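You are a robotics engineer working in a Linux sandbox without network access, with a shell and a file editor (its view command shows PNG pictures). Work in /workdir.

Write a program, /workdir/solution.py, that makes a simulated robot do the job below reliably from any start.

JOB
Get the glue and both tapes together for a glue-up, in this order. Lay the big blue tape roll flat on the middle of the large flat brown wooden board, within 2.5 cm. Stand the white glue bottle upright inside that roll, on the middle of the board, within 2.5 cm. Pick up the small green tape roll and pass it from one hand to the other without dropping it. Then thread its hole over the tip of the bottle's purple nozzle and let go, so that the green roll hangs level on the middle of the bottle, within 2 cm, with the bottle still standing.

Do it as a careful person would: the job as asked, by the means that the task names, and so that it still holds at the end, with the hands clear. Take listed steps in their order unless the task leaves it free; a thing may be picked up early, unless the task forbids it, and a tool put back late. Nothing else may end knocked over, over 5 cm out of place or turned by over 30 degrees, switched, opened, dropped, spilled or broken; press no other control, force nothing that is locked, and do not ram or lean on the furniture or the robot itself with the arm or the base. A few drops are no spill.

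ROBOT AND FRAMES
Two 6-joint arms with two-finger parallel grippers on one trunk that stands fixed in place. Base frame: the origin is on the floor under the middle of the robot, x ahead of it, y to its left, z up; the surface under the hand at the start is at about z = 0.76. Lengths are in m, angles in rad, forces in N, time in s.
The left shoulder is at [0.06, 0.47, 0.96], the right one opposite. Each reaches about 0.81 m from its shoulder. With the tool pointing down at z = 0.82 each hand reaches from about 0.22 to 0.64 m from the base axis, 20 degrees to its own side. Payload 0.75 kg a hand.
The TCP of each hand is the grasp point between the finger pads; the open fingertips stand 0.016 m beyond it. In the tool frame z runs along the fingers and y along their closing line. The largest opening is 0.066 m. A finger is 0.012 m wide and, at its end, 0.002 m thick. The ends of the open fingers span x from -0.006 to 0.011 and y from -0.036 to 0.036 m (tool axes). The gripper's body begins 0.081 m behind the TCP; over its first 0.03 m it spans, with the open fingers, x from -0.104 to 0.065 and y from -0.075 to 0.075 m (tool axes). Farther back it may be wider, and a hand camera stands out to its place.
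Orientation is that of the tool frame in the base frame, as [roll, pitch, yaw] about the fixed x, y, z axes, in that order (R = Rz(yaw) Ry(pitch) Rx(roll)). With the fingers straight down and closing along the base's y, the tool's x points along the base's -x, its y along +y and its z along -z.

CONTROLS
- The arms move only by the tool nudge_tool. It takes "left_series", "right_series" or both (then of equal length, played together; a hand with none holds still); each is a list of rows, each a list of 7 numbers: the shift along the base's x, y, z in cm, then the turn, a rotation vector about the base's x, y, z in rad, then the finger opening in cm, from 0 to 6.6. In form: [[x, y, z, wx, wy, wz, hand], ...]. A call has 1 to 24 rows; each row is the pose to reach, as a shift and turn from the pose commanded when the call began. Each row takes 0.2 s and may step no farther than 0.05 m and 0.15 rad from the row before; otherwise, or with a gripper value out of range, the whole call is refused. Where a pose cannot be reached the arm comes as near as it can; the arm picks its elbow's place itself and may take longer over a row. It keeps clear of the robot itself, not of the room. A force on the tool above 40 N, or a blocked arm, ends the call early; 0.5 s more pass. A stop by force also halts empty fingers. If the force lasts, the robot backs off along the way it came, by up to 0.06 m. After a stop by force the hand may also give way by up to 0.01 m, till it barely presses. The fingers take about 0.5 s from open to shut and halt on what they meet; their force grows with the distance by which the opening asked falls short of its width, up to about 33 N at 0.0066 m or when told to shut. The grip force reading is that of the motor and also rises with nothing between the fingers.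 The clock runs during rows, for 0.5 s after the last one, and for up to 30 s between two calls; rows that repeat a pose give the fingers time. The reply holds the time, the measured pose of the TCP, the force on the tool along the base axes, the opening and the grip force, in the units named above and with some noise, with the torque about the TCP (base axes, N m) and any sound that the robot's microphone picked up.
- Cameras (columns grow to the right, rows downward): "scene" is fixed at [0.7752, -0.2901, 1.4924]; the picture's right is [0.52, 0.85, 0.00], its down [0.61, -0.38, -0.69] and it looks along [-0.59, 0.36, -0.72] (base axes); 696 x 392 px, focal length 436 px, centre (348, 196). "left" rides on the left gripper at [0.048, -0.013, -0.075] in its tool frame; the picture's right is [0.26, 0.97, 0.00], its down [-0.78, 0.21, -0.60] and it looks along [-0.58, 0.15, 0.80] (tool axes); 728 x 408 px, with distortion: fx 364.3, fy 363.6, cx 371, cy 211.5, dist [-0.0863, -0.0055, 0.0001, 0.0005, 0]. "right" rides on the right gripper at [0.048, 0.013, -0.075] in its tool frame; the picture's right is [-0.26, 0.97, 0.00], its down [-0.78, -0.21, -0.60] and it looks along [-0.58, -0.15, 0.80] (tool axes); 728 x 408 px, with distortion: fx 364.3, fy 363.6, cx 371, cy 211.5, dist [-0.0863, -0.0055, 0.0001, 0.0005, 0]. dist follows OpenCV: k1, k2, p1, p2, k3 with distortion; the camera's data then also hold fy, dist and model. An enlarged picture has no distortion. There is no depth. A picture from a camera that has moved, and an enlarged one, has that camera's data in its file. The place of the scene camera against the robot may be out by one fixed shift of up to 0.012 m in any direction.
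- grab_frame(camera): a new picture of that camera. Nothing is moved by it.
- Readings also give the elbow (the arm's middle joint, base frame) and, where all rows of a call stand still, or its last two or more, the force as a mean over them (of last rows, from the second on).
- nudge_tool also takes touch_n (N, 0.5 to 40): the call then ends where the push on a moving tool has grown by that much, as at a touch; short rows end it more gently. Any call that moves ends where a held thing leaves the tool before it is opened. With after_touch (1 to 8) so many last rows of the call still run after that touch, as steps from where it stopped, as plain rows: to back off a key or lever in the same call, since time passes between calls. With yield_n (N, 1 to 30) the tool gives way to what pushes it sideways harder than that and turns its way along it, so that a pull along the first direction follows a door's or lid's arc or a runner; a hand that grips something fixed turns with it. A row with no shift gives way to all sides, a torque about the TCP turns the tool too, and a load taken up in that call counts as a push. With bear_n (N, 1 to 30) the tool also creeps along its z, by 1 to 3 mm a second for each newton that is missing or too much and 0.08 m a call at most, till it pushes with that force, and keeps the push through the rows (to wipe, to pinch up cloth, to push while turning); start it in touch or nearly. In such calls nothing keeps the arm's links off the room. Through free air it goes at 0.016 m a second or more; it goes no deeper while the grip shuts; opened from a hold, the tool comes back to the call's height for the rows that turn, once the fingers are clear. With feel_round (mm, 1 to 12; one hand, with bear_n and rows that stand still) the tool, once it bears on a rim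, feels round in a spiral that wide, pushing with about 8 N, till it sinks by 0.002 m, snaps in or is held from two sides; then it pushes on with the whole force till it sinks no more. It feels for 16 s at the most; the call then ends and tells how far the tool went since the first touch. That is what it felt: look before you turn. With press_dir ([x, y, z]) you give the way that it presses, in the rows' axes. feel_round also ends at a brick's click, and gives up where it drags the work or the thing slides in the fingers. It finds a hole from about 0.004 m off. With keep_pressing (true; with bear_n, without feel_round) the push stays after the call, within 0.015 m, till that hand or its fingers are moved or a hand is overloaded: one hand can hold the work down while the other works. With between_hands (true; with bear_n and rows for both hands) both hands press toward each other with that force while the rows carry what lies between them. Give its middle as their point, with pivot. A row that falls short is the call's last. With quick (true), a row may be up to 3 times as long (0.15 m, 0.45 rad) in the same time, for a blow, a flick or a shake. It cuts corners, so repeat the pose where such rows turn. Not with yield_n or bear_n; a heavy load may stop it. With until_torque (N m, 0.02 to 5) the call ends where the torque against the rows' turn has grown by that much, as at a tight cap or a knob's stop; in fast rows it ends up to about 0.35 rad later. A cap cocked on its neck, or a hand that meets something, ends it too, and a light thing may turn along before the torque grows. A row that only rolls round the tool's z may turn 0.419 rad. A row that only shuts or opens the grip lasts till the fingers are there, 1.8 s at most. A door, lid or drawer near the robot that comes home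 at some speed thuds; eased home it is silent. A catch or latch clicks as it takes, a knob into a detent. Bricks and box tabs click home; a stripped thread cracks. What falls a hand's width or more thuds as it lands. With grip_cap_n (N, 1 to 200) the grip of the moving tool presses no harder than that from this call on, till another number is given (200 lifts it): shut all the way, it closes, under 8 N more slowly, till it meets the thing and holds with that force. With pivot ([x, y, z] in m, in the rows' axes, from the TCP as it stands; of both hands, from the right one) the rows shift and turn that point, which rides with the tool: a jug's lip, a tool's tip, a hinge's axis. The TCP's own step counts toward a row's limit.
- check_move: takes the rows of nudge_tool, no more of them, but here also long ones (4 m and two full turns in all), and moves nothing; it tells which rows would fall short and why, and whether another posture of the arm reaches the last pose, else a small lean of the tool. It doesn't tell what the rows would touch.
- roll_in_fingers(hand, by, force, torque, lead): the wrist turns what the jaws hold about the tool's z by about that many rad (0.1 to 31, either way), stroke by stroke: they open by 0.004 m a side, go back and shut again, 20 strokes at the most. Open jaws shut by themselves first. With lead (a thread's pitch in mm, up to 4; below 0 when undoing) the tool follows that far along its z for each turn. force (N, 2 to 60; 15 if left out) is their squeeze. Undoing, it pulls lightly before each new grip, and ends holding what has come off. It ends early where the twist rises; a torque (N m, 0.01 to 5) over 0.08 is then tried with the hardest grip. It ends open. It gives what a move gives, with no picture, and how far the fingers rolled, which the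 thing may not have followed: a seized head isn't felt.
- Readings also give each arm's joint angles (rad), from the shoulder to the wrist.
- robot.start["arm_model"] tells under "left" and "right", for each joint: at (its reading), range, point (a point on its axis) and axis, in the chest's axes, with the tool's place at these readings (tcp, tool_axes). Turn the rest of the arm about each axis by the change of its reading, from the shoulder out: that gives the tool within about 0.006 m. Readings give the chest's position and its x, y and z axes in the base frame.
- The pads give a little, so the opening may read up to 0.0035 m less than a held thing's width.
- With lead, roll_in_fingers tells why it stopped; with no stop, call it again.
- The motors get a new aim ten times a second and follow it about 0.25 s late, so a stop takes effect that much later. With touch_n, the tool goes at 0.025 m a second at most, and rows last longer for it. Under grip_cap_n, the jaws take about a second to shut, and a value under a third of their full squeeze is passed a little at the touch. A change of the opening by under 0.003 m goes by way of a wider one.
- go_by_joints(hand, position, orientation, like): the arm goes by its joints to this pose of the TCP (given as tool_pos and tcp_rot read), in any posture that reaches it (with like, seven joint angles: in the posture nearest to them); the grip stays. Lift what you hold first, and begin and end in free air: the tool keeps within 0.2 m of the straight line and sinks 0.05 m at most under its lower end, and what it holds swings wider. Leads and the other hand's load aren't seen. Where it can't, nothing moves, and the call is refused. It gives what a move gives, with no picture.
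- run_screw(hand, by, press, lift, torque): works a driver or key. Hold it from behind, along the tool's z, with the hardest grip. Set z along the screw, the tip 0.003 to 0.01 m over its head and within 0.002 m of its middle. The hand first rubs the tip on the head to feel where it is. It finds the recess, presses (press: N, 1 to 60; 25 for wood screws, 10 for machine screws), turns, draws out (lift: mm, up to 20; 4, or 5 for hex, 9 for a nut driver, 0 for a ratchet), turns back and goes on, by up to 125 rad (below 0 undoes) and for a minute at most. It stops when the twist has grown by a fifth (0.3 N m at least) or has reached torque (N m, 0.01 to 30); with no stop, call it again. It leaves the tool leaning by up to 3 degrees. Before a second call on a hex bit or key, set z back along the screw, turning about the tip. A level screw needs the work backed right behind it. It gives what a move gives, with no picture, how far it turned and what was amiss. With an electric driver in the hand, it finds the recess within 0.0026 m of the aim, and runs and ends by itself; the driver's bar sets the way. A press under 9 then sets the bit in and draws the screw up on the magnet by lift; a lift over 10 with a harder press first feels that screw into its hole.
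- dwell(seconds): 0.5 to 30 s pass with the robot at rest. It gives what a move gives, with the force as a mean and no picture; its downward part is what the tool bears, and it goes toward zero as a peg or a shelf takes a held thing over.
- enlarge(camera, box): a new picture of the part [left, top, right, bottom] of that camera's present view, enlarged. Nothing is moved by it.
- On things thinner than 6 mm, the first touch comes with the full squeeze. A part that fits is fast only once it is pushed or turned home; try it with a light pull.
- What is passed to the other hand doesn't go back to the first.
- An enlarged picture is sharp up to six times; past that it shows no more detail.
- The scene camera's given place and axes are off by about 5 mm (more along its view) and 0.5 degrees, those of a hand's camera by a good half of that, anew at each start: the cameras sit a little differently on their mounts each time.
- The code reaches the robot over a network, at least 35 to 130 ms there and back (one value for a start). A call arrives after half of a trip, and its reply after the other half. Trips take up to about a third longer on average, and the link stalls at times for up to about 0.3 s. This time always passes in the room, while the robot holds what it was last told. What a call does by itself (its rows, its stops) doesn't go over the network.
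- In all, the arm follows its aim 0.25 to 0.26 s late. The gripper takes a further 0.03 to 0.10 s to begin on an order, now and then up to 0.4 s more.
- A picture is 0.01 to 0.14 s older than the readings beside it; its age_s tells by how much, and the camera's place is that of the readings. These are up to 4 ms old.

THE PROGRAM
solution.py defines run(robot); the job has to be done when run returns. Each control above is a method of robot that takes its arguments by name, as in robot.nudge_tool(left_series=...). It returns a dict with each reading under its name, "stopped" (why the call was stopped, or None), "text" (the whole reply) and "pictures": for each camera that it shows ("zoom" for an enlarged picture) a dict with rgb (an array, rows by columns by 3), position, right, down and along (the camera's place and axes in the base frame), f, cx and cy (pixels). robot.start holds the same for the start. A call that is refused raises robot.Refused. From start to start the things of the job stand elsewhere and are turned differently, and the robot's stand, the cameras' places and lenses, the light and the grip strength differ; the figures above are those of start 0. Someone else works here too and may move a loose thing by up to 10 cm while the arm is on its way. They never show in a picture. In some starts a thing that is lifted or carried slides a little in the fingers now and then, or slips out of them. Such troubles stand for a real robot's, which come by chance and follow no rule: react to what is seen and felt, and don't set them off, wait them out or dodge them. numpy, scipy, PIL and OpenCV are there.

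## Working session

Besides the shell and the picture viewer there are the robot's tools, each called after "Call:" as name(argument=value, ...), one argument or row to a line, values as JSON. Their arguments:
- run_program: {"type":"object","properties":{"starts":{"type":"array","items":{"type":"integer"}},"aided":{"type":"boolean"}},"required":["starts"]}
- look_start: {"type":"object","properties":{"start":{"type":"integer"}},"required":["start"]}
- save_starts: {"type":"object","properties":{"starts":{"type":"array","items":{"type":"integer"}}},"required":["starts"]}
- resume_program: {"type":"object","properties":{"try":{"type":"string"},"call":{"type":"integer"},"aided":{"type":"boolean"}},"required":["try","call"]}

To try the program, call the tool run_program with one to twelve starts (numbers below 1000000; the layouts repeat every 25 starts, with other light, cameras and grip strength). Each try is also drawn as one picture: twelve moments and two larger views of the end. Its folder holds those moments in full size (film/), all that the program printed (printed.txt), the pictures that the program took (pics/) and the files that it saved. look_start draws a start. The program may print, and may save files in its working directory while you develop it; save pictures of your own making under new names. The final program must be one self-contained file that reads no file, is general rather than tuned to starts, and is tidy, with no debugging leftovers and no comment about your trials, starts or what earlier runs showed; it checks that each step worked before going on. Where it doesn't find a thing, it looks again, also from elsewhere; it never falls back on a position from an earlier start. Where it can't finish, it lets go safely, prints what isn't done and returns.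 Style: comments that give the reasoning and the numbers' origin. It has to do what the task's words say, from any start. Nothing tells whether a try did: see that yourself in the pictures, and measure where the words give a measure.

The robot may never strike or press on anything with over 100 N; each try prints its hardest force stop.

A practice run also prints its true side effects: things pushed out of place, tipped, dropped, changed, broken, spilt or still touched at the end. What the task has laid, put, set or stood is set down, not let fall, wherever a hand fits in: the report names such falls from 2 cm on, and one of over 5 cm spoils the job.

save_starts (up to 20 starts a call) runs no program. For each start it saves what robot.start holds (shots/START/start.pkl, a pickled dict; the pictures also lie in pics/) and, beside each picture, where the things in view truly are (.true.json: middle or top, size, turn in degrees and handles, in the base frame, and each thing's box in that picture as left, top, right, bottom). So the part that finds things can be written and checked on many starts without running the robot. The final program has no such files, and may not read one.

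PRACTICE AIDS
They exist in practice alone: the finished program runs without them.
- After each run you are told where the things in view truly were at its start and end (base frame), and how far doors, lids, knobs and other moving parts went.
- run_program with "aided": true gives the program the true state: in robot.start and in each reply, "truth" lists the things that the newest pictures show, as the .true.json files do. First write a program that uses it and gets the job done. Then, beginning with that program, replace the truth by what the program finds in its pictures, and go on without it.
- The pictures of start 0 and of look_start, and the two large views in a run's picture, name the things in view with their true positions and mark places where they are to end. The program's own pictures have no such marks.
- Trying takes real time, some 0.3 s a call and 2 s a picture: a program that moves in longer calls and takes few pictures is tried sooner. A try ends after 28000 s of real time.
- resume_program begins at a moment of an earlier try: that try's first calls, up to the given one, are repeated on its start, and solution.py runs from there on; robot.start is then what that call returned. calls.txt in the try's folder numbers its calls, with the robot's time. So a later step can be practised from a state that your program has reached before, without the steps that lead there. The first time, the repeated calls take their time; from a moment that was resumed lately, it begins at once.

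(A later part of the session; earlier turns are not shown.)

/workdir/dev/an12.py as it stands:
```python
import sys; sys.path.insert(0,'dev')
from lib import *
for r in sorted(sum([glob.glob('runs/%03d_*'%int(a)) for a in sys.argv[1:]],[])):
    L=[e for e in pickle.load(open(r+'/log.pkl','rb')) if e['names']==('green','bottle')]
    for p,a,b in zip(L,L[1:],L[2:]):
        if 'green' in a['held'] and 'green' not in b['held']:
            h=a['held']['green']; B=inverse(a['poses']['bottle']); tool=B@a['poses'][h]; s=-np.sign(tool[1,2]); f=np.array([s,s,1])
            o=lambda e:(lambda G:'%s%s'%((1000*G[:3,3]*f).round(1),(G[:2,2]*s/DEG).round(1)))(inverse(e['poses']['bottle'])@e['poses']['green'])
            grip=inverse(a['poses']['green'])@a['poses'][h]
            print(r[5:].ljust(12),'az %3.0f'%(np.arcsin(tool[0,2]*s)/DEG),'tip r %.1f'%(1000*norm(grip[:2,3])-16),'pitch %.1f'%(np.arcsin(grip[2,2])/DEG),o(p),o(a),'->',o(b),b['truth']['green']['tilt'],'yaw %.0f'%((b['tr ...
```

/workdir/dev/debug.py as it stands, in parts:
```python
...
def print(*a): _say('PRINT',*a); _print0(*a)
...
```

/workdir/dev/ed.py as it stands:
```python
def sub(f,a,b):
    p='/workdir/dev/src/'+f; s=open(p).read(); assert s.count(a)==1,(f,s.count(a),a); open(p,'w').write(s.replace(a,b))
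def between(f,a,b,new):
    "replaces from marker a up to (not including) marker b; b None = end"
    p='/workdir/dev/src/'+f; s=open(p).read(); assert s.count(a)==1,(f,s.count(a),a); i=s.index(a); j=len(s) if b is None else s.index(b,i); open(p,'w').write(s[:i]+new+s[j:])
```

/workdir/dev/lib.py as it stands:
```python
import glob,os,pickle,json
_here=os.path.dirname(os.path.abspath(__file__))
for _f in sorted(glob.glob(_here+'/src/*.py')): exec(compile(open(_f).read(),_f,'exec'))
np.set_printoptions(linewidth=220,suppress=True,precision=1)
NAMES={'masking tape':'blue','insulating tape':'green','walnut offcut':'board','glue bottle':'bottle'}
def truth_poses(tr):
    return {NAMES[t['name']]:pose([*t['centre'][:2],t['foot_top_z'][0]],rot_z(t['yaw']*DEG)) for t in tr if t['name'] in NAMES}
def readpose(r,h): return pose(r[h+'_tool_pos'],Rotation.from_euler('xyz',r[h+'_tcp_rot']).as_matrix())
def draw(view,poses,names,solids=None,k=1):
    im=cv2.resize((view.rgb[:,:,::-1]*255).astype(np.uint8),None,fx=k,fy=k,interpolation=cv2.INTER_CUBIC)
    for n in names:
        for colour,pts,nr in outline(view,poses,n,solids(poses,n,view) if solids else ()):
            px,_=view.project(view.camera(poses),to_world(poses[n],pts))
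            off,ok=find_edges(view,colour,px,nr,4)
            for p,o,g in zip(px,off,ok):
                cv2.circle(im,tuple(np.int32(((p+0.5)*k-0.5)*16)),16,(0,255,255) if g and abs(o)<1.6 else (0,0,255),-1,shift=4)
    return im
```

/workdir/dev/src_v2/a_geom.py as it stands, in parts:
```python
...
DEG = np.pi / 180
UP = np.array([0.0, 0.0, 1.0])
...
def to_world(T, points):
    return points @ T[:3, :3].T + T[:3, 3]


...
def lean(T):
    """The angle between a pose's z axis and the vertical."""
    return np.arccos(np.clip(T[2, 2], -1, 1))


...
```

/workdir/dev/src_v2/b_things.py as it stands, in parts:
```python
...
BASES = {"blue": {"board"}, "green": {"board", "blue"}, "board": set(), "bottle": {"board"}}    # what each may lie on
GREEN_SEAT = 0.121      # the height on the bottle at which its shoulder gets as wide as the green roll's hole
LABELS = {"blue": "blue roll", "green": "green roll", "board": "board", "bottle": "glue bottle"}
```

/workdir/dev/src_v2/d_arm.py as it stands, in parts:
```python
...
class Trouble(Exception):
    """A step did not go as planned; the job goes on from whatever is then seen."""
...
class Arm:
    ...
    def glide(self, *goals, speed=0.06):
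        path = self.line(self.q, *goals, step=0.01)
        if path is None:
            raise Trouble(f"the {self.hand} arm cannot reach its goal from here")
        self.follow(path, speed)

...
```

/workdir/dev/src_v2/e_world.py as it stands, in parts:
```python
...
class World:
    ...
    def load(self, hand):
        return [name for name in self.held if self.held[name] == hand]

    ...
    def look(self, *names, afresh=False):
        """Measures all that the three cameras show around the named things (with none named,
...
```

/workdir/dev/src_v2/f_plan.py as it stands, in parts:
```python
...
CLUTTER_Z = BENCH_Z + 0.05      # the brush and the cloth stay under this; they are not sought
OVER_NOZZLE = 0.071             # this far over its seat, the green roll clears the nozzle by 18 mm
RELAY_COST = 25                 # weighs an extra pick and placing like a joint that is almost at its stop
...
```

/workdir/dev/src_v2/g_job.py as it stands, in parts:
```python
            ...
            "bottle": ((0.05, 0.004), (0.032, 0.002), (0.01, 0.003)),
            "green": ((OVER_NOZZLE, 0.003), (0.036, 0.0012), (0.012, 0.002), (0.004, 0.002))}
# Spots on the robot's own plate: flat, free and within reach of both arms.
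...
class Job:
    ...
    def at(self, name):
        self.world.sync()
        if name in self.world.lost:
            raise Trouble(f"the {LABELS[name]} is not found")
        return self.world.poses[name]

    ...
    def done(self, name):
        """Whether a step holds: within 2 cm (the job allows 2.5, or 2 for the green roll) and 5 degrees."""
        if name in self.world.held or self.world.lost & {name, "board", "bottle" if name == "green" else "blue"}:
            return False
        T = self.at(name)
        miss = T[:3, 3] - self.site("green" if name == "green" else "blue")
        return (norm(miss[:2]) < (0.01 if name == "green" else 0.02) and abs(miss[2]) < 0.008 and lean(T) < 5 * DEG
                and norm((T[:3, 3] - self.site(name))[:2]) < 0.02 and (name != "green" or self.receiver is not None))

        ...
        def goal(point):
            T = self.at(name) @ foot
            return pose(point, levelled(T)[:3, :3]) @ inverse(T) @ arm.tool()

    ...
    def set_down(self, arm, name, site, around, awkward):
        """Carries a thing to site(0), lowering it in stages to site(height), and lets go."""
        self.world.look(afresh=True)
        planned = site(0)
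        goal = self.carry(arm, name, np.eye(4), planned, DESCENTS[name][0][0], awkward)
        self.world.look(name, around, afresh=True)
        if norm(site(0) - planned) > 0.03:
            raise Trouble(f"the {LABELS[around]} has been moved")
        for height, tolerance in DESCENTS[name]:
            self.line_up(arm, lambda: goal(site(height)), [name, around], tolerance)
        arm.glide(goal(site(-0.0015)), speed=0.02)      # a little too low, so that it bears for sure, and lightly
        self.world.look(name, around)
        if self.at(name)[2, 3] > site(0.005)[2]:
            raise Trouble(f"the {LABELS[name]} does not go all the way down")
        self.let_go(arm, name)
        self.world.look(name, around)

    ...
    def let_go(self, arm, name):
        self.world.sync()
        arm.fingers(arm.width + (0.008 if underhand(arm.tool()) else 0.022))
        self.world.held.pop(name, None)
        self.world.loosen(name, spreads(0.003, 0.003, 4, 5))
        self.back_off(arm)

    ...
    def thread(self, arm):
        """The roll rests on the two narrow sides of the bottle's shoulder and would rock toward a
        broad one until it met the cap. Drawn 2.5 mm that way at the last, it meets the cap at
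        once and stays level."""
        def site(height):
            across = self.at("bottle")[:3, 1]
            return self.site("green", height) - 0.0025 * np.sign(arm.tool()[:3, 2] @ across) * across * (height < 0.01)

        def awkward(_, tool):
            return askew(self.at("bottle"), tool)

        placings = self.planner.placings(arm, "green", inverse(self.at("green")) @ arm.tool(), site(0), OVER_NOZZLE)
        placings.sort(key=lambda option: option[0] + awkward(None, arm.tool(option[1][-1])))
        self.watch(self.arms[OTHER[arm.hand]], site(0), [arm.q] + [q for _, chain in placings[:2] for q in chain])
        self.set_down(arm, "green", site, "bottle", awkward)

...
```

Call:
resume_program(
  try="018_start8",
  call=230,
  aided=true,
)

```text
start 8: the program ran to its end; ended at 704 s after 540 calls; force stops 0; side effects: insulating tape is still touched; picture: runs/019_start8/film.png
truly, at the start (base frame, m): masking tape middle [0.296, 0.015, 0.772], turned -155.0 degrees; walnut offcut middle [0.516, 0.091, 0.77], turned 8.0 degrees; glue bottle middle [0.297, 0.196, 0.847], turned -24.0 degrees; insulating tape middle [0.259, -0.181, 0.769], turned 124.0 degrees; bench brush middle [0.518, 0.319, 0.783], turned -90.0 degrees; pencil middle [0.595, 0.305, 0.764], turned -81.0 degrees; maple test block middle [0.61, 0.45, 0.795], turned -78.0 degrees; polishing cloth middle [0.516, -0.22, 0.768], its own corners [[0.456, -0.09, 0.761], [0.534, -0.241, 0.761], [0.559, -0.349, 0.761], [0.654, -0.209, 0.761]], 70% lying open
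truly, at the end (base frame, m): masking tape middle [0.516, 0.092, 0.792], turned -142.0 degrees; walnut offcut middle [0.516, 0.091, 0.77], turned 8.0 degrees; glue bottle middle [0.521, 0.084, 0.867], turned 30.0 degrees; insulating tape middle [0.522, 0.083, 0.921], turned -20.0 degrees; red test probe middle [0.675, 0.045, 0.765], turned -90.0 degrees; black test probe middle [0.675, 0.195, 0.765], turned -90.0 degrees; pencil middle [0.595, 0.305, 0.764], turned -81.0 degrees; bench brush middle [0.518, 0.319, 0.783], turned -90.0 degrees; guitar end jack plug middle [0.65, -0.179, 0.767], turned 179.0 degrees; polishing cloth middle [0.516, -0.22, 0.768], its own corners [[0.456, -0.09, 0.761], [0.534, -0.241, 0.761], [0.559, -0.349, 0.761], [0.654, -0.209, 0.761]], 70% lying open; maple test block middle [0.61, 0.45, 0.795], turned -78.0 degrees; amp end jack plug middle [0.72, -0.18, 0.767], turned 178.0 degrees; meter dial middle [0.892, 0.12, 0.799], turned to 0.0 degrees (shut 0.0, open 110.0); multimeter middle [0.91, 0.12, 0.777], turned -90.0 degrees; red test lead middle [0.902, 0.001, 0.762]; black test lead middle [0.902, 0.239, 0.762]
truly, parts that move: meter dial turns from 0 (shut) to 110 (open) degrees: 0 at the start, 0 to 0 on the way, 0 at the end
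120.4][ 1. -0.] 1
pull 0.0 z 123.0 op 8 w 26.5 hz 131.7 132.0 132.8 [  0.7   0.  122.8][0.2 0.4] [  0.1  -0.1 120.3][0.3 0.1] [  0.2  -0.  120.3][ 0.2 -0. ] 0
pull -1.5 z 119.5 op 8 w 26.2 hz 130.3 128.8 130.6 [  0.2  -0.7 120.4][ 0.3 -0.2] [  0.1  -0.8 120.4][ 0.3 -0.3] [  0.1  -0.7 120.4][ 0.3 -0.3] 0
pull -1.5 z 120.5 op 8 w 26.2 hz 130.9 131.0 131.0 [  0.5  -1.5 121.7][ 0.  -0.1] [  0.2  -0.5 120.2][ 0.9 -4.5] [  0.2  -0.4 120.2][ 0.8 -4.5] 4
pull -1.5 z 121.5 op 8 w 26.7 hz 131.6 131.2 133.3 [  0.   -1.5 121.1][ 0.1 -0.3] [  0.1  -0.8 120.2][ 0.4 -4.2] [  0.1  -0.8 120.2][ 0.5 -4.3] 4
pull -1.5 z 123.0 op 8 w 26.5 hz 132.0 132.3 133.2 [ -0.9  -0.9 122.2][ 0.4 -0.2] [ -0.2  -0.6 120.3][-1.6 -1.9] [ -0.2  -0.5 120.3][-1.5 -1.8] 2
pull 0.0 z 119.5 op 4 w 22.5 hz 130.2 130.5 131.8 [  0.1   0.7 120.3][0.1 0.1] [  0.1   0.6 120.3][0.1 0.2] [  0.1   0.5 120.3][0.1 0.3] 0
pull 0.0 z 120.5 op 4 w 22.1 hz 130.1 130.7 130.6 [  0.4  -0.2 121. ][0.1 0. ] [  1.   -0.2 120.3][ 4.3 -3.2] [  0.9  -0.1 120.4][ 4.3 -3. ] 5
pull 0.0 z 121.5 op 4 w 22.5 hz 130.8 131.2 131.8 [ -0.3   0.2 121. ][ 0.  -0.2] [  0.    0.  120.2][-0.  -0.1] [  0.    0.1 120.2][-0.1 -0.7] 1
pull 0.0 z 123.0 op 4 w 22.5 hz 134.7 133.5 134.3 [ -0.1   0.2 124.8][-0.4 -0.2] [  0.   -0.3 120.3][-0.6 -4.3] [  0.1  -0.5 120.3][-0.5 -5.9] 6
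pull -1.5 z 119.5 op 4 w 22.5 hz 130.0 129.7 130.6 [  0.1  -0.8 120.6][ 0.1 -0.1] [  0.1  -0.2 120.2][-0.  -3.1] [  0.1  -0.2 120.2][ 0.  -2.6] 2
pull -1.5 z 120.5 op 4 w 22.3 hz 130.3 130.4 130.3 [  0.1  -1.1 120.9][ 0.1 -0.1] [  0.1  -0.4 120.2][ 0.3 -4. ] [  0.2  -0.4 120.2][ 0.4 -3.5] 3
pull -1.5 z 121.5 op 4 w 22.9 hz 132.0 132.1 135.1 [ -0.   -1.4 121.2][-0.2 -0.3] [  0.1  -0.5 120.2][-0.2 -4.5] [  0.1  -0.5 120.3][-0.2 -4.5] 4
pull -1.5 z 123.0 op 4 w 22.1 hz 131.9 132.4 132.5 [ -0.1  -2.1 123. ][0.2 0. ] [  0.1  -0.3 120.3][ 0.3 -5.5] [  0.2  -0.4 120.2][ 0.3 -6.1] 6
pull 0.0 z 121.0 op 8 w 26.7 hz 131.3 131.5 134.2 [  0.1   0.3 120.3][ 0.1 -0.1] [  0.1   0.  120.2][0.4 0. ] [  0.2   0.  120.3][0.5 0.1] 0
pull 0.0 z 121.0 op 8 w 26.2 hz 131.1 132.0 133.0 [ -1.   -0.1 121.9][0.2 0.3] [ -0.3   0.2 120.3][-1.6 -1.4] [ -0.3   0.2 120.3][-1.8 -1.5] 2
pull 0.0 z 121.0 op 8 w 26.5 hz 130.6 130.3 131.6 [ -0.1   0.7 120.6][ 0.1 -0.6] [  0.    0.4 120.2][-0.1  0.1] [  0.1   0.4 120.2][-0.1  0.1] 0
pull 0.0 z 121.0 op 8 w 26.2 hz 129.6 130.3 130.4 [  0.   -0.1 120.3][ 0.1 -0.1] [  0.1  -0.2 120.2][ 0.9 -0.2] [  0.1  -0.2 120.2][ 0.8 -0.3] 1
looks 171 calls 770 real 685
```

```bash
cd /workdir; head -5 runs/019_start8/printed.txt
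```

```text
pull 0.0 z 119.5 op 8 w 26.5 hz 129.5 129.6 129.9 [  0.1   0.  120.3][0.1 0.2] [  0.1  -0.1 120.3][0.  0.4] [  0.1  -0.  120.3][0.1 0.5] 1
pull 0.0 z 120.5 op 8 w 26.5 hz 131.0 130.5 132.3 [ -0.1   0.7 120.7][-0.4 -0.4] [ -0.    0.5 120.2][-0.7 -0.4] [ -0.    0.5 120.3][-0.7 -0.3] 1
pull 0.0 z 121.5 op 8 w 26.7 hz 131.5 132.0 134.9 [  0.5   0.7 121.1][-0.1 -0.4] [  0.3   0.4 120.4][ 1.  -0.1] [  0.2   0.4 120.4][ 1. -0.] 1
pull 0.0 z 123.0 op 8 w 26.5 hz 131.7 132.0 132.8 [  0.7   0.  122.8][0.2 0.4] [  0.1  -0.1 120.3][0.3 0.1] [  0.2  -0.  120.3][ 0.2 -0. ] 0
pull -1.5 z 119.5 op 8 w 26.2 hz 130.3 128.8 130.6 [  0.2  -0.7 120.4][ 0.3 -0.2] [  0.1  -0.8 120.4][ 0.3 -0.3] [  0.1  -0.7 120.4][ 0.3 -0.3] 0
```

```bash
cd /workdir; cat > /tmp/a.py <<'EOF'
import sys; sys.path.insert(0,'dev')
from lib import *
for r in sorted(glob.glob('runs/018_*')):
    L=pickle.load(open(r+'/log.pkl','rb')); out=[]
    for a,b in zip(L,L[1:]):
        for n in ('blue','bottle'):
            if n in a['held'] and n not in b['held']:
                top=to_world(a['poses']['board'],UP*0.02)[2]
                out.append('%s %.1f (%.1f deg) -> %.1f'%(n,1000*(a['poses'][n][2,3]-top),lean(a['poses'][n])/DEG,1000*(b['poses'][n][2,3]-to_world(b['poses']['board'],UP*0.02)[2])))
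    print(r[5:],out)
EOF
python3 /tmp/a.py
```

```text
018_start10 ['blue 0.6 (0.2 deg) -> 0.3', 'bottle 1.3 (0.3 deg) -> 2.0']
018_start12 ['blue 0.7 (0.4 deg) -> 0.5', 'bottle 1.3 (0.4 deg) -> 1.2']
018_start13 ['blue 0.5 (0.3 deg) -> 0.4', 'bottle 1.6 (0.3 deg) -> 1.6']
018_start14 ['blue 0.7 (0.2 deg) -> 0.4', 'bottle 1.3 (0.1 deg) -> 1.3']
018_start15 ['blue 0.3 (0.2 deg) -> 0.4', 'bottle 1.1 (0.3 deg) -> 0.8']
018_start16 ['blue 0.5 (0.3 deg) -> 0.5', 'bottle 1.1 (0.2 deg) -> 1.4']
018_start17 ['blue 0.1 (0.1 deg) -> 0.3', 'bottle 1.3 (0.5 deg) -> 1.1']
018_start18 ['blue 0.9 (0.3 deg) -> 0.8', 'bottle 1.7 (0.1 deg) -> 1.7']
018_start2 ['blue 0.6 (0.4 deg) -> 0.8', 'bottle 1.8 (0.8 deg) -> 1.9']
018_start6 ['blue 0.3 (0.3 deg) -> 0.4', 'bottle 1.3 (0.1 deg) -> 1.3']
018_start8 ['blue 0.6 (0.1 deg) -> 0.5', 'bottle 1.5 (0.2 deg) -> 1.4']
018_start9 ['blue 0.4 (0.3 deg) -> 0.4', 'bottle 1.2 (0.1 deg) -> 1.1']
```

```bash
cd /workdir; cat > /tmp/e.py <<'EOF'
import sys; sys.path.insert(0,'dev')
from ed import *
sub('b_things.py','GREEN_SEAT = 0.121      #','GREEN_SEAT = 0.1203     #')
sub('f_plan.py','OVER_NOZZLE = 0.071             # this far over its seat, the green roll clears the nozzle by 18 mm','OVER_NOZZLE = 0.072             # this far over its seat, the green roll clears the nozzle by 18 mm')
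between('g_job.py','        arm.glide(goal(site(-0.0015)), speed=0.02)','        self.let_go(arm, name)\n        self.world.look(name, around)','''        for depth in (0.001, 0.002):        # a little too low, so that it bears for sure, and lightly
            arm.glide(goal(site(-depth)), speed=0.02)
            self.world.look(name, around)
            gap = self.at(name)[2, 3] - site(0)[2]
            if gap < 0.0006:
                break
        if gap > 0.005:
            raise Trouble(f"the {LABELS[name]} does not go all the way down")
''')
between('g_job.py','        """The roll rests on the two narrow sides','        def awkward(_, tool):','''        """The roll comes to rest on the two narrow sides of the bottle's shoulder, and can rock
        between them. It stays level if it is centred and bears there before the fingers open."""
        def site(height):
            return self.site("green", height)

''')
sub('g_job.py','(0.012, 0.002), (0.004, 0.002))}','(0.012, 0.002), (0.004, 0.0015))}')
sub('g_job.py','for the green roll) and 5 degrees."""','for the green roll) and 4.5 degrees."""')
sub('g_job.py','lean(T) < 5 * DEG','lean(T) < 4.5 * DEG')
EOF
python3 /tmp/e.py; python3 dev/build.py debug
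```

```text
1723 lines
```

Call:
run_program(
  starts=[19,20,21,22,23,24,25,28,29,30,36,43],
  aided=true,
)

```text
start 19: the program ran to its end; ended at 256 s after 236 calls; force stops 0; side effects: none; picture: runs/020_start19/film.png
truly, at the start (base frame, m): masking tape middle [0.31, 0.013, 0.772], turned -27.0 degrees; walnut offcut middle [0.517, 0.068, 0.77], turned -109.0 degrees; glue bottle middle [0.308, 0.148, 0.847], turned -9.0 degrees; insulating tape middle [0.335, -0.215, 0.769], turned 121.0 degrees; polishing cloth middle [0.516, -0.22, 0.768], its own corners [[0.456, -0.09, 0.761], [0.534, -0.241, 0.761], [0.559, -0.349, 0.761], [0.654, -0.209, 0.761]], 70% lying open
truly, at the end (base frame, m): masking tape middle [0.518, 0.068, 0.792], turned -8.0 degrees; walnut offcut middle [0.517, 0.068, 0.77], turned -109.0 degrees; glue bottle middle [0.52, 0.068, 0.867], turned 15.0 degrees; insulating tape middle [0.52, 0.068, 0.91], turned -1.0 degrees; bench brush middle [0.518, 0.319, 0.783], turned -90.0 degrees; pencil middle [0.595, 0.305, 0.764], turned -81.0 degrees; black test probe middle [0.675, 0.195, 0.765], turned -90.0 degrees; red test probe middle [0.675, 0.045, 0.765], turned -90.0 degrees; maple test block middle [0.61, 0.45, 0.795], turned -78.0 degrees; wiping cloth middle [0.765, 0.445, 0.761], its own corners [[0.691, 0.54, 0.761], [0.67, 0.371, 0.761], [0.839, 0.35, 0.761], [0.86, 0.519, 0.761]], 100% lying open; guitar end jack plug middle [0.65, -0.179, 0.767], turned 179.0 degrees; meter dial middle [0.892, 0.12, 0.799], turned to 0.0 degrees (shut 0.0, open 110.0); polishing cloth middle [0.516, -0.22, 0.768], its own corners [[0.456, -0.09, 0.761], [0.534, -0.241, 0.761], [0.559, -0.349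, 0.761], [0.654, -0.209, 0.761]], 70% lying open; black test lead middle [0.902, 0.239, 0.762]; multimeter middle [0.91, 0.12, 0.777], turned -90.0 degrees
truly, parts that move: meter dial turns from 0 (shut) to 110 (open) degrees: 0 at the start, 0 to 0 on the way, 0 at the end
The job is done.
looks 69 calls 236 real 508

start 20: the program ran to its end; ended at 206 s after 213 calls; force stops 0; side effects: none; picture: runs/020_start20/film.png
truly, at the start (base frame, m): masking tape middle [0.276, -0.017, 0.772], turned -175.0 degrees; walnut offcut middle [0.501, -0.152, 0.77], turned -96.0 degrees; glue bottle middle [0.455, 0.138, 0.847], turned 73.0 degrees; insulating tape middle [0.362, -0.4, 0.769], turned 118.0 degrees; bench brush middle [0.518, 0.169, 0.783], turned -90.0 degrees; polishing cloth middle [0.516, -0.37, 0.768], its own corners [[0.456, -0.24, 0.761], [0.534, -0.391, 0.761], [0.559, -0.499, 0.761], [0.654, -0.359, 0.761]], 70% lying open
truly, at the end (base frame, m): masking tape middle [0.501, -0.151, 0.792], turned -176.0 degrees; walnut offcut middle [0.501, -0.152, 0.77], turned -97.0 degrees; glue bottle middle [0.503, -0.15, 0.867], turned 44.0 degrees; insulating tape middle [0.503, -0.15, 0.91], turned 85.0 degrees; red test probe middle [0.675, -0.105, 0.765], turned -90.0 degrees; bench brush middle [0.518, 0.169, 0.783], turned -90.0 degrees; pencil middle [0.595, 0.155, 0.764], turned -81.0 degrees; black test probe middle [0.675, 0.045, 0.765], turned -90.0 degrees; polishing cloth middle [0.516, -0.37, 0.768], its own corners [[0.456, -0.24, 0.761], [0.534, -0.391, 0.761], [0.559, -0.499, 0.761], [0.654, -0.359, 0.761]], 70% lying open; guitar end jack plug middle [0.65, -0.329, 0.767], turned 179.0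 degrees; maple test block middle [0.61, 0.3, 0.795], turned -78.0 degrees; amp end jack plug middle [0.72, -0.33, 0.767], turned 178.0 degrees
truly, parts that move: meter dial turns from 0 (shut) to 110 (open) degrees: 0 at the start, 0 to 0 on the way, 0 at the end
The job is done.
looks 46 calls 213 real 429

start 21: the program ran to its end; ended at 234 s after 242 calls; force stops 0; side effects: none; picture: runs/020_start21/film.png
truly, at the start (base frame, m): masking tape middle [0.331, -0.114, 0.772], turned 120.0 degrees; walnut offcut middle [0.52, -0.042, 0.77], turned -99.0 degrees; glue bottle middle [0.398, 0.11, 0.847], turned -25.0 degrees; insulating tape middle [0.381, -0.314, 0.769], turned -95.0 degrees; polishing cloth middle [0.516, -0.27, 0.768], its own corners [[0.455, -0.14, 0.761], [0.534, -0.291, 0.761], [0.558, -0.399, 0.761], [0.654, -0.259, 0.761]], 70% lying open; bench brush middle [0.518, 0.269, 0.783], turned -90.0 degrees
truly, at the end (base frame, m): masking tape middle [0.519, -0.041, 0.792], turned 119.0 degrees; walnut offcut middle [0.52, -0.042, 0.77], turned -98.0 degrees; glue bottle middle [0.52, -0.039, 0.867], turned -120.0 degrees; insulating tape middle [0.52, -0.039, 0.91], turned -156.0 degrees; red test probe middle [0.675, -0.005, 0.765], turned -90.0 degrees; bench brush middle [0.518, 0.269, 0.783], turned -90.0 degrees; pencil middle [0.595, 0.255, 0.764], turned -81.0 degrees; black test probe middle [0.675, 0.145, 0.765], turned -90.0 degrees; polishing cloth middle [0.516, -0.27, 0.768], its own corners [[0.455, -0.14, 0.761], [0.534, -0.291, 0.761], [0.558, -0.399, 0.761], [0.654, -0.259, 0.761]], 70% lying open; guitar end jack plug middle [0.65, -0.23, 0.767], turned 179.0 degrees; amp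 end jack plug middle [0.72, -0.23, 0.767], turned 178.0 degrees; maple test block middle [0.61, 0.4, 0.795], turned -78.0 degrees
truly, parts that move: meter dial turns from 0 (shut) to 110 (open) degrees: 0 at the start, 0 to 0 on the way, 0 at the end; second tuning key turns from 0 (shut) to 360 (open) degrees: 0 at the start, 0 to 0 on the way, 0 at the end; guitar volume knob turns from 0 (shut) to 270 (open) degrees: 270 at the start, 270 to 270 on the way, 270 at the end
The job is done.
looks 65 calls 242 real 500

start 22: the program ran to its end; ended at 217 s after 229 calls; force stops 0; side effects: none; picture: runs/020_start22/film.png
truly, at the start (base frame, m): masking tape middle [0.323, -0.102, 0.772], turned -172.0 degrees; walnut offcut middle [0.515, -0.17, 0.77], turned 175.0 degrees; glue bottle middle [0.349, 0.154, 0.847], turned 178.0 degrees; insulating tape middle [0.369, -0.347, 0.769], turned -5.0 degrees; bench brush middle [0.518, 0.169, 0.783], turned -90.0 degrees; pencil middle [0.595, 0.155, 0.764], turned -81.0 degrees; polishing cloth middle [0.516, -0.37, 0.768], its own corners [[0.456, -0.24, 0.761], [0.534, -0.391, 0.761], [0.559, -0.499, 0.761], [0.654, -0.359, 0.761]], 70% lying open; maple test block middle [0.61, 0.3, 0.795], turned -78.0 degrees
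truly, at the end (base frame, m): masking tape middle [0.514, -0.17, 0.792], turned 155.0 degrees; walnut offcut middle [0.515, -0.17, 0.77], turned 175.0 degrees; glue bottle middle [0.514, -0.169, 0.867], turned 46.0 degrees; insulating tape middle [0.514, -0.169, 0.91], turned -49.0 degrees; red test probe middle [0.675, -0.105, 0.765], turned -90.0 degrees; black test probe middle [0.675, 0.045, 0.765], turned -90.0 degrees; bench brush middle [0.518, 0.169, 0.783], turned -90.0 degrees; pencil middle [0.595, 0.155, 0.764], turned -81.0 degrees; polishing cloth middle [0.516, -0.37, 0.768], its own corners [[0.456, -0.24, 0.761], [0.534, -0.391, 0.761], [0.559, -0.499, 0.761], [0.654, -0.359, 0.761]], 70% lying open; guitar end jack plug middle [0.65, -0.329, 0.767], turned 179.0 degrees; amp end jack plug middle [0.72, -0.33, 0.767], turned 178.0 degrees; maple test block middle [0.61, 0.3, 0.795], turned -78.0 degrees
truly, parts that move: meter dial turns from 0 (shut) to 110 (open) degrees: 0 at the start, 0 to 0 on the way, 0 at the end
The job is done.
looks 50 calls 229 real 459

start 23: the program ran to its end; ended at 265 s after 278 calls; force stops 0; side effects: none; picture: runs/020_start23/film.png
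truly, at the start (base frame, m): masking tape middle [0.314, -0.027, 0.772], turned 132.0 degrees; walnut offcut middle [0.505, -0.141, 0.77], turned -36.0 degrees; glue bottle middle [0.333, 0.115, 0.847], turned -112.0 degrees; insulating tape middle [0.311, -0.239, 0.769], turned 174.0 degrees; bench brush middle [0.518, 0.169, 0.783], turned -90.0 degrees; pencil middle [0.595, 0.155, 0.764], turned -81.0 degrees; polishing cloth middle [0.516, -0.37, 0.768], its own corners [[0.456, -0.24, 0.761], [0.534, -0.391, 0.761], [0.559, -0.499, 0.761], [0.654, -0.359, 0.761]], 70% lying open; maple test block middle [0.61, 0.3, 0.795], turned -78.0 degrees
truly, at the end (base frame, m): masking tape middle [0.506, -0.141, 0.792], turned 99.0 degrees; walnut offcut middle [0.505, -0.141, 0.77], turned -36.0 degrees; glue bottle middle [0.507, -0.14, 0.867], turned -165.0 degrees; insulating tape middle [0.507, -0.139, 0.91], turned 69.0 degrees; pencil middle [0.595, 0.155, 0.764], turned -81.0 degrees; black test probe middle [0.675, 0.045, 0.765], turned -90.0 degrees; bench brush middle [0.518, 0.169, 0.783], turned -90.0 degrees; red test probe middle [0.675, -0.105, 0.765], turned -90.0 degrees; maple test block middle [0.61, 0.3, 0.795], turned -78.0 degrees; guitar end jack plug middle [0.65, -0.329, 0.767], turned 179.0 degrees; polishing cloth middle [0.516, -0.37, 0.768], its own corners [[0.456, -0.24, 0.761], [0.534, -0.391, 0.761], [0.559, -0.499, 0.761], [0.654, -0.359, 0.761]], 70% lying open; amp end jack plug middle [0.72, -0.33, 0.767], turned 178.0 degrees; meter dial middle [0.892, -0.03, 0.799], turned to 0.0 degrees (shut 0.0, open 110.0)
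truly, parts that move: meter dial turns from 0 (shut) to 110 (open) degrees: 0 at the start, 0 to 0 on the way, 0 at the end
Trying again: the left hand does not get to its place
The job is done.
looks 63 calls 278 real 515

start 24: the program ran to its end; ended at 216 s after 222 calls; force stops 0; side effects: none; picture: runs/020_start24/film.png
truly, at the start (base frame, m): masking tape middle [0.278, 0.07, 0.772], turned -79.0 degrees; walnut offcut middle [0.497, 0.063, 0.77], turned -41.0 degrees; glue bottle middle [0.384, 0.352, 0.847], turned 88.0 degrees; insulating tape middle [0.342, -0.212, 0.769], turned 13.0 degrees; bench brush middle [0.518, 0.369, 0.783], turned -90.0 degrees; polishing cloth middle [0.516, -0.17, 0.768], its own corners [[0.455, -0.04, 0.761], [0.534, -0.191, 0.761], [0.559, -0.299, 0.761], [0.654, -0.159, 0.761]], 70% lying open; maple test block middle [0.61, 0.5, 0.795], turned -78.0 degrees; pencil middle [0.595, 0.355, 0.764], turned -81.0 degrees
truly, at the end (base frame, m): masking tape middle [0.498, 0.062, 0.792], turned -137.0 degrees; walnut offcut middle [0.497, 0.063, 0.77], turned -41.0 degrees; glue bottle middle [0.498, 0.062, 0.867], turned 30.0 degrees; insulating tape middle [0.498, 0.062, 0.91], turned -75.0 degrees; bench brush middle [0.518, 0.369, 0.783], turned -90.0 degrees; pencil middle [0.595, 0.355, 0.764], turned -81.0 degrees; red test probe middle [0.675, 0.095, 0.765], turned -90.0 degrees; black test probe middle [0.675, 0.245, 0.765], turned -90.0 degrees; polishing cloth middle [0.516, -0.17, 0.768], its own corners [[0.455, -0.04, 0.761], [0.534, -0.191, 0.761], [0.559, -0.299, 0.761], [0.654, -0.159, 0.761]], 70% lying open; guitar end jack plug middle [0.65, -0.13, 0.767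], turned 179.0 degrees; maple test block middle [0.61, 0.5, 0.795], turned -78.0 degrees; amp end jack plug middle [0.72, -0.13, 0.767], turned 178.0 degrees
truly, parts that move: guitar volume knob turns from 0 (shut) to 270 (open) degrees: 270 at the start, 270 to 270 on the way, 270 at the end; inner tone knob turns from 0 (shut) to 270 (open) degrees: 135 at the start, 135 to 135 on the way, 135 at the end; pickup selector switch turns from -28 (shut) to 28 (open) degrees: 28 at the start, 28 to 28 on the way, 28 at the end; outer tone knob turns from 0 (shut) to 270 (open) degrees: 270 at the start, 270 to 270 on the way, 270 at the end; first tuning key turns from 0 (shut) to 360 (open) degrees: 0 at the start, 0 to 0 on the way, 0 at the end; second tuning key turns from 0 (shut) to 360 (open) degrees: 0 at the start, 0 to 0 on the way, 0 at the end; meter dial turns from 0 (shut) to 110 (open) degrees: 0 at the start, 0 to 0 on the way, 0 at the end
The job is done.
looks 49 calls 222 real 444

start 25: the program ran to its end; ended at 218 s after 222 calls; force stops 0; side effects: none; picture: runs/020_start25/film.png
truly, at the start (base frame, m): masking tape middle [0.265, 0.043, 0.772], turned -7.0 degrees; walnut offcut middle [0.461, -0.036, 0.77], turned -94.0 degrees; glue bottle middle [0.433, 0.114, 0.847], turned 59.0 degrees; insulating tape middle [0.239, -0.222, 0.769], turned -41.0 degrees; bench brush middle [0.518, 0.269, 0.783], turned -90.0 degrees; pencil middle [0.595, 0.255, 0.764], turned -81.0 degrees; polishing cloth middle [0.516, -0.27, 0.768], its own corners [[0.456, -0.14, 0.761], [0.534, -0.291, 0.761], [0.559, -0.399, 0.761], [0.654, -0.259, 0.761]], 70% lying open
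truly, at the end (base frame, m): masking tape middle [0.463, -0.035, 0.792], turned -31.0 degrees; walnut offcut middle [0.461, -0.036, 0.77], turned -94.0 degrees; glue bottle middle [0.464, -0.034, 0.867], turned 75.0 degrees; insulating tape middle [0.464, -0.034, 0.91], turned -124.0 degrees; polishing cloth middle [0.516, -0.27, 0.768], its own corners [[0.456, -0.14, 0.761], [0.534, -0.291, 0.761], [0.559, -0.399, 0.761], [0.654, -0.259, 0.761]], 70% lying open; red test probe middle [0.675, -0.005, 0.765], turned -90.0 degrees; bench brush middle [0.518, 0.269, 0.783], turned -90.0 degrees; pencil middle [0.595, 0.255, 0.764], turned -81.0 degrees; black test probe middle [0.675, 0.145, 0.765], turned -90.0 degrees; guitar end jack plug middle [0.65, -0.229, 0.767], turned 179.0 degrees
truly, parts that move: meter dial turns from 0 (shut) to 110 (open) degrees: 0 at the start, 0 to 0 on the way, 0 at the end
The job is done.
looks 55 calls 222 real 447

start 28: the program ran to its end; ended at 247 s after 255 calls; force stops 0; side effects: none; picture: runs/020_start28/film.png
truly, at the start (base frame, m): masking tape middle [0.328, 0.019, 0.772], turned 46.0 degrees; walnut offcut middle [0.56, -0.022, 0.77], turned 75.0 degrees; glue bottle middle [0.4, 0.162, 0.847], turned 102.0 degrees; insulating tape middle [0.338, -0.363, 0.769], turned -149.0 degrees; bench brush middle [0.568, 0.219, 0.783], turned -90.0 degrees
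truly, at the end (base frame, m): masking tape middle [0.559, -0.021, 0.792], turned -1.0 degrees; walnut offcut middle [0.56, -0.022, 0.77], turned 75.0 degrees; glue bottle middle [0.56, -0.02, 0.867], turned 75.0 degrees; insulating tape middle [0.561, -0.02, 0.91], turned 156.0 degrees; bench brush middle [0.568, 0.219, 0.783], turned -90.0 degrees; pencil middle [0.645, 0.205, 0.764], turned -81.0 degrees; red test probe middle [0.725, -0.055, 0.765], turned -90.0 degrees; black test probe middle [0.725, 0.095, 0.765], turned -90.0 degrees; polishing cloth middle [0.566, -0.32, 0.768], its own corners [[0.506, -0.19, 0.761], [0.584, -0.341, 0.761], [0.609, -0.449, 0.761], [0.704, -0.309, 0.761]], 70% lying open; guitar end jack plug middle [0.7, -0.279, 0.767], turned 179.0 degrees; maple test block middle [0.66, 0.35, 0.795], turned -78.0 degrees
truly, parts that move: meter dial turns from 0 (shut) to 110 (open) degrees: 0 at the start, 0 to 0 on the way, 0 at the end
Trying again: something has moved
The job is done.
looks 55 calls 255 real 483

start 29: the program ran to its end; ended at 224 s after 220 calls; force stops 0; side effects: none; picture: runs/020_start29/film.png
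truly, at the start (base frame, m): masking tape middle [0.254, -0.081, 0.772], turned -180.0 degrees; walnut offcut middle [0.484, -0.036, 0.77], turned 175.0 degrees; glue bottle middle [0.447, 0.123, 0.847], turned -88.0 degrees; insulating tape middle [0.339, -0.217, 0.769], turned -34.0 degrees; polishing cloth middle [0.516, -0.27, 0.768], its own corners [[0.456, -0.14, 0.761], [0.534, -0.291, 0.761], [0.559, -0.399, 0.761], [0.654, -0.259, 0.761]], 70% lying open; bench brush middle [0.518, 0.269, 0.783], turned -90.0 degrees; guitar end jack plug middle [0.65, -0.229, 0.767], turned 179.0 degrees
truly, at the end (base frame, m): masking tape middle [0.484, -0.036, 0.792], turned 169.0 degrees; walnut offcut middle [0.484, -0.036, 0.77], turned 175.0 degrees; glue bottle middle [0.484, -0.037, 0.867], turned -120.0 degrees; insulating tape middle [0.484, -0.037, 0.91], turned -108.0 degrees; polishing cloth middle [0.516, -0.27, 0.768], its own corners [[0.456, -0.14, 0.761], [0.534, -0.291, 0.761], [0.559, -0.399, 0.761], [0.654, -0.259, 0.761]], 70% lying open; bench brush middle [0.518, 0.269, 0.783], turned -90.0 degrees; red test probe middle [0.675, -0.005, 0.765], turned -90.0 degrees; guitar neck middle [0.539, -0.507, 0.787], turned -90.0 degrees; pencil middle [0.595, 0.255, 0.764], turned -81.0 degrees; black test probe middle [0.675, 0.145, 0.765], turned -90.0 degrees; guitar end jack plug middle [0.65, -0.229, 0.767], turned 179.0 degrees; amp end jack plug middle [0.72, -0.23, 0.767], turned 178.0 degrees
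truly, parts that move: meter dial turns from 0 (shut) to 110 (open) degrees: 0 at the start, 0 to 0 on the way, 0 at the end; guitar volume knob turns from 0 (shut) to 270 (open) degrees: 270 at the start, 270 to 270 on the way, 270 at the end; inner tone knob turns from 0 (shut) to 270 (open) degrees: 135 at the start, 135 to 135 on the way, 135 at the end; pickup selector switch turns from -28 (shut) to 28 (open) degrees: 28 at the start, 28 to 28 on the way, 28 at the end; outer tone knob turns from 0 (shut) to 270 (open) degrees: 270 at the start, 270 to 270 on the way, 270 at the end; first tuning key turns from 0 (shut) to 360 (open) degrees: 0 at the start, 0 to 0 on the way, 0 at the end; second tuning key turns from 0 (shut) to 360 (open) degrees: 0 at the start, 0 to 0 on the way, 0 at the end
The job is done.
looks 49 calls 220 real 431

start 30: the program ran to its end; ended at 230 s after 222 calls; force stops 0; side effects: none; picture: runs/020_start30/film.png
truly, at the start (base frame, m): masking tape middle [0.33, -0.03, 0.772], turned -90.0 degrees; walnut offcut middle [0.504, 0.024, 0.77], turned 120.0 degrees; glue bottle middle [0.266, 0.092, 0.847], turned -126.0 degrees; insulating tape middle [0.343, -0.148, 0.769], turned 88.0 degrees; bench brush middle [0.518, 0.269, 0.783], turned -90.0 degrees; polishing cloth middle [0.516, -0.27, 0.768], its own corners [[0.455, -0.14, 0.761], [0.534, -0.291, 0.761], [0.558, -0.399, 0.761], [0.654, -0.259, 0.761]], 70% lying open; pencil middle [0.595, 0.255, 0.764], turned -81.0 degrees
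truly, at the end (base frame, m): masking tape middle [0.506, 0.023, 0.792], turned -37.0 degrees; walnut offcut middle [0.504, 0.024, 0.77], turned 120.0 degrees; glue bottle middle [0.507, 0.023, 0.867], turned -150.0 degrees; insulating tape middle [0.507, 0.023, 0.91], turned 17.0 degrees; bench brush middle [0.518, 0.269, 0.783], turned -90.0 degrees; pencil middle [0.595, 0.255, 0.764], turned -81.0 degrees; black test probe middle [0.675, 0.145, 0.765], turned -90.0 degrees; red test probe middle [0.675, -0.005, 0.765], turned -90.0 degrees; maple test block middle [0.61, 0.4, 0.795], turned -78.0 degrees; polishing cloth middle [0.516, -0.27, 0.768], its own corners [[0.455, -0.14, 0.761], [0.534, -0.291, 0.761], [0.558, -0.399, 0.761], [0.654, -0.259, 0.761]], 70% lying open; guitar end jack plug middle [0.65, -0.23, 0.767], turned 179.0 degrees; wiping cloth middle [0.765, 0.395, 0.761], its own corners [[0.691, 0.49, 0.761], [0.67, 0.321, 0.761], [0.839, 0.3, 0.761], [0.86, 0.469, 0.761]], 100% lying open
truly, parts that move: guitar volume knob turns from 0 (shut) to 270 (open) degrees: 270 at the start, 270 to 270 on the way, 270 at the end; inner tone knob turns from 0 (shut) to 270 (open) degrees: 135 at the start, 135 to 135 on the way, 135 at the end; outer tone knob turns from 0 (shut) to 270 (open) degrees: 270 at the start, 270 to 270 on the way, 270 at the end; meter dial turns from 0 (shut) to 110 (open) degrees: 0 at the start, 0 to 0 on the way, 0 at the end
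The job is done.
looks 63 calls 222 real 478

start 36: the program ran to its end; ended at 238 s after 227 calls; force stops 0; side effects: none; picture: runs/020_start36/film.png
truly, at the start (base frame, m): masking tape middle [0.3, 0.006, 0.772], turned 71.0 degrees; walnut offcut middle [0.501, 0.009, 0.77], turned -12.0 degrees; glue bottle middle [0.456, 0.119, 0.847], turned -30.0 degrees; insulating tape middle [0.355, -0.179, 0.769], turned -110.0 degrees; bench brush middle [0.518, 0.319, 0.783], turned -90.0 degrees; polishing cloth middle [0.516, -0.22, 0.768], its own corners [[0.456, -0.09, 0.761], [0.534, -0.241, 0.761], [0.559, -0.349, 0.761], [0.654, -0.209, 0.761]], 70% lying open; pencil middle [0.595, 0.305, 0.764], turned -81.0 degrees
truly, at the end (base frame, m): masking tape middle [0.5, 0.012, 0.792], turned 23.0 degrees; walnut offcut middle [0.501, 0.009, 0.77], turned -12.0 degrees; glue bottle middle [0.501, 0.011, 0.867], turned -89.0 degrees; insulating tape middle [0.5, 0.011, 0.91], turned -134.0 degrees; polishing cloth middle [0.516, -0.22, 0.768], its own corners [[0.456, -0.09, 0.761], [0.534, -0.241, 0.761], [0.559, -0.349, 0.761], [0.654, -0.209, 0.761]], 70% lying open; red test probe middle [0.675, 0.045, 0.765], turned -90.0 degrees; guitar end jack plug middle [0.65, -0.179, 0.767], turned 179.0 degrees; black test probe middle [0.675, 0.195, 0.765], turned -90.0 degrees; bench brush middle [0.518, 0.319, 0.783], turned -90.0 degrees; pencil middle [0.595, 0.305, 0.764], turned -81.0 degrees; amp end jack plug middle [0.72, -0.18, 0.767], turned 178.0 degrees
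truly, parts that move: meter dial turns from 0 (shut) to 110 (open) degrees: 0 at the start, 0 to 0 on the way, 0 at the end
The job is done.
looks 50 calls 227 real 462

start 43: the program ran to its end; ended at 232 s after 242 calls; force stops 0; side effects: none; picture: runs/020_start43/film.png
truly, at the start (base frame, m): masking tape middle [0.272, -0.028, 0.772], turned -131.0 degrees; walnut offcut middle [0.467, -0.045, 0.77], turned -106.0 degrees; glue bottle middle [0.424, 0.163, 0.847], turned -42.0 degrees; insulating tape middle [0.352, -0.306, 0.769], turned -90.0 degrees; bench brush middle [0.518, 0.269, 0.783], turned -90.0 degrees; pencil middle [0.595, 0.255, 0.764], turned -81.0 degrees; polishing cloth middle [0.516, -0.27, 0.768], its own corners [[0.455, -0.14, 0.761], [0.534, -0.291, 0.761], [0.558, -0.399, 0.761], [0.654, -0.259, 0.761]], 70% lying open
truly, at the end (base frame, m): masking tape middle [0.468, -0.046, 0.792], turned -91.0 degrees; walnut offcut middle [0.467, -0.045, 0.77], turned -106.0 degrees; glue bottle middle [0.468, -0.047, 0.867], turned -105.0 degrees; insulating tape middle [0.469, -0.047, 0.91], turned -113.0 degrees; polishing cloth middle [0.516, -0.27, 0.768], its own corners [[0.455, -0.14, 0.761], [0.534, -0.291, 0.761], [0.558, -0.399, 0.761], [0.654, -0.259, 0.761]], 70% lying open; red test probe middle [0.675, -0.005, 0.765], turned -90.0 degrees; bench brush middle [0.518, 0.269, 0.783], turned -90.0 degrees; pencil middle [0.595, 0.255, 0.764], turned -81.0 degrees; guitar end jack plug middle [0.65, -0.23, 0.767], turned 179.0 degrees; black test probe middle [0.675, 0.145, 0.765], turned -90.0 degrees
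truly, parts that move: first tuning key turns from 0 (shut) to 360 (open) degrees: 0 at the start, 0 to 0 on the way, 0 at the end
Trying again: something has moved
The job is done.
looks 52 calls 242 real 463
```

```bash
cd /workdir; python3 dev/summ.py 20; python3 dev/an12.py 20
```

```text
020_start19 n=69 Lblu15 0:doubt right 14:doubt right Lbot60 Rgre0 Lgre90 40:doubt left 40:doubt right 43:doubt left 43:doubt right 46:doubt left 46:doubt right 49:doubt left 49:doubt right 52:doubt left 52:doubt right 57:doubt left 57:doubt right 60:doubt left 60:doubt right 65:doubt right 67:doubt right 69:The job is done. || lean 0.1/0   seat[  0.2  -0.2 120. ] tip[0.4 0. ]
020_start20 n=46 Rblu15 Rbot75 18:miss9 Rgre0 Lgre89 46:The job is done. || lean 0.4/0   seat[ -0.2  -0.  120.1] tip[-0.3  0.1]
020_start21 n=65 Rblu15 Rbot45 18:miss10 Rgre0 Lgre89 38:doubt left 38:doubt right 41:doubt left 41:doubt right 44:doubt left 44:doubt right 47:doubt left 47:doubt right 50:doubt left 50:doubt right 53:doubt left 53:doubt right 65:The job is done. || lean 0.2/0   seat[  0.1   0.  119.9] tip[ 0.  -0.1]
020_start22 n=50 Rblu15 Rbot45 18:miss8 Rgre0 Lgre90 41:miss7 50:The job is done. || lean 1.2/1   seat[  0.1  -0.1 120.4] tip[ 0.7 -0.7]
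020_start23 n=63 Rblu15 Rbot60 18:miss8 25:doubt left 25:doubt right Rgre0 Lgre90 46:miss6 50:!the left hand does not get to its place 63:The job is done. || lean 3.4/3   seat[ -0.    1.2 120. ] tip[-0.5  3.3]
020_start24 n=49 Lblu15 Lbot60 Rgre0 Lgre90 49:The job is done. || lean 0.3/0   seat[  0.2  -0.2 120.2] tip[0.1 0.2]
020_start25 n=55 Rblu15 8:doubt left 16:doubt left Rbot45 21:miss9 22:doubt left 31:doubt left Rgre0 33:doubt left 35:doubt left 37:doubt left Lgre89 55:The job is done. || lean 0.1/0   seat[ -0.    0.3 120. ] tip[-0.1 -0. ]
020_start28 n=55 Rblu30 Rbot60 18:miss10 Rgre0 29:search green c135 32:!something has moved Rgre0 Lgre89 55:The job is done. || lean 2.1/2   seat[ -0.5  -0.5 120. ] tip[-1.6 -0.8]
020_start29 n=49 Rblu15 Lbot60 18:miss7 Rgre0 32:doubt left 32:doubt right Lgre90 49:The job is done. || lean 1.9/2   seat[  0.2  -0.1 120.1] tip[0.7 1.8]
020_start30 n=63 Lblu15 Rbot45 19:miss8 Rgre0 Lgre90 39:doubt left 39:doubt right 42:doubt left 42:doubt right 45:doubt left 45:doubt right 48:doubt left 48:doubt right 51:doubt left 51:doubt right 54:doubt left 54:doubt right 58:doubt left 58:doubt right 61:doubt right 63:The job is done. || lean 0.5/0   seat[ -0.1  -0.4 120. ] tip[0.6 0.3]
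020_start36 n=50 Rblu30 10:doubt right Lbot45 Rgre0 Lgre90 50:The job is done. || lean 0.3/1   seat[  0.5   0.1 120.1] tip[ 0.4 -0. ]
020_start43 n=52 Rblu15 5:corr10/1.8 Lbot60 16:corr11/2.4 Rgre0 29:search green c136 32:!something has moved Rgre0 Lgre90 52:The job is done. || lean 0.2/0   seat[  0.2  -0.1 119.9] tip[ 0.2 -0.3]
020_start19  az  -2 tip r 20.1 pitch 0.0 [  0.5   0.5 121.2][-0.2  0.2] [  0.   -0.  120.1][0.4 0.1] -> [  0.1  -0.2 120. ][0.4 0. ] 0 yaw 344
020_start20  az   0 tip r 17.5 pitch -0.2 [ -0.1  -0.1 124.7][-0.2 -0.1] [ -0.1   0.2 120.1][-0.1  0.1] -> [ -0.1  -0.1 120.1][-0.3  0.1] 0 yaw 41
020_start21  az   2 tip r 16.7 pitch -0.2 [ -0.9  -0.3 121.7][0.2 0.2] [  0.1  -0.1 119.8][ 0.1 -0.1] -> [  0.1   0.  119.9][ 0.  -0.1] 0 yaw 324
020_start22  az  -2 tip r 19.8 pitch -0.3 [ -0.8  -0.4 124.1][0.6 0.1] [ -0.2  -0.  120.4][-0.4 -0.3] -> [ -0.   -0.  120.4][-0.7  0.7] 1 yaw 265
020_start23  az  -1 tip r 14.9 pitch -0.1 [  0.1  -0.4 124. ][-0.   0.2] [ -0.2  -0.1 120.3][-0.5  0.4] -> [  0.1   0.6 120.1][-0.5  3.3] 3 yaw 234
020_start24  az   1 tip r 21.1 pitch 1.2 [  0.1  -0.2 124.7][0.  0.2] [ -0.   -0.1 120.2][0.1 0.1] -> [  0.2  -0.2 120.2][0.1 0.2] 0 yaw 255
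020_start25  az   1 tip r 21.3 pitch -0.3 [ -1.1  -0.  121.9][0.  0.1] [  0.1   0.2 119.8][ 0.1 -0. ] -> [ -0.    0.3 120. ][-0.1 -0. ] 0 yaw 161
020_start28  az  -0 tip r 19.1 pitch 0.1 [  0.2   0.4 123. ][ 0.3 -0.2] [ -0.3   0.  120.7][0.3 0.6] -> [ -0.2  -0.3 120. ][-1.6 -0.8] 2 yaw 81
020_start29  az   4 tip r 16.9 pitch -0.9 [  0.2  -0.5 124. ][-0.2 -0.2] [  0.3  -0.5 120.5][ 0.3 -0. ] -> [  0.1  -0.4 120.1][0.7 1.8] 2 yaw 12
020_start30  az  -0 tip r 20.2 pitch 0.2 [  0.4   0.5 123. ][-0.1  0.1] [  0.   -0.2 120.1][0.5 0.3] -> [ -0.2  -0.4 120. ][0.6 0.3] 0 yaw 167
020_start36  az  -2 tip r 19.2 pitch -0.6 [ -1.1   0.5 124.5][-0.   0.3] [  0.3   0.1 119.9][0.3 0. ] -> [  0.4   0.2 120.1][ 0.4 -0. ] 1 yaw 315
020_start43  az  -1 tip r 21.7 pitch -0.3 [  0.6  -0.1 124.9][-0.1  0.3] [  0.3   0.1 120. ][ 0.2 -0.2] -> [  0.2  -0.  119.9][ 0.2 -0.3] 0 yaw 352
```

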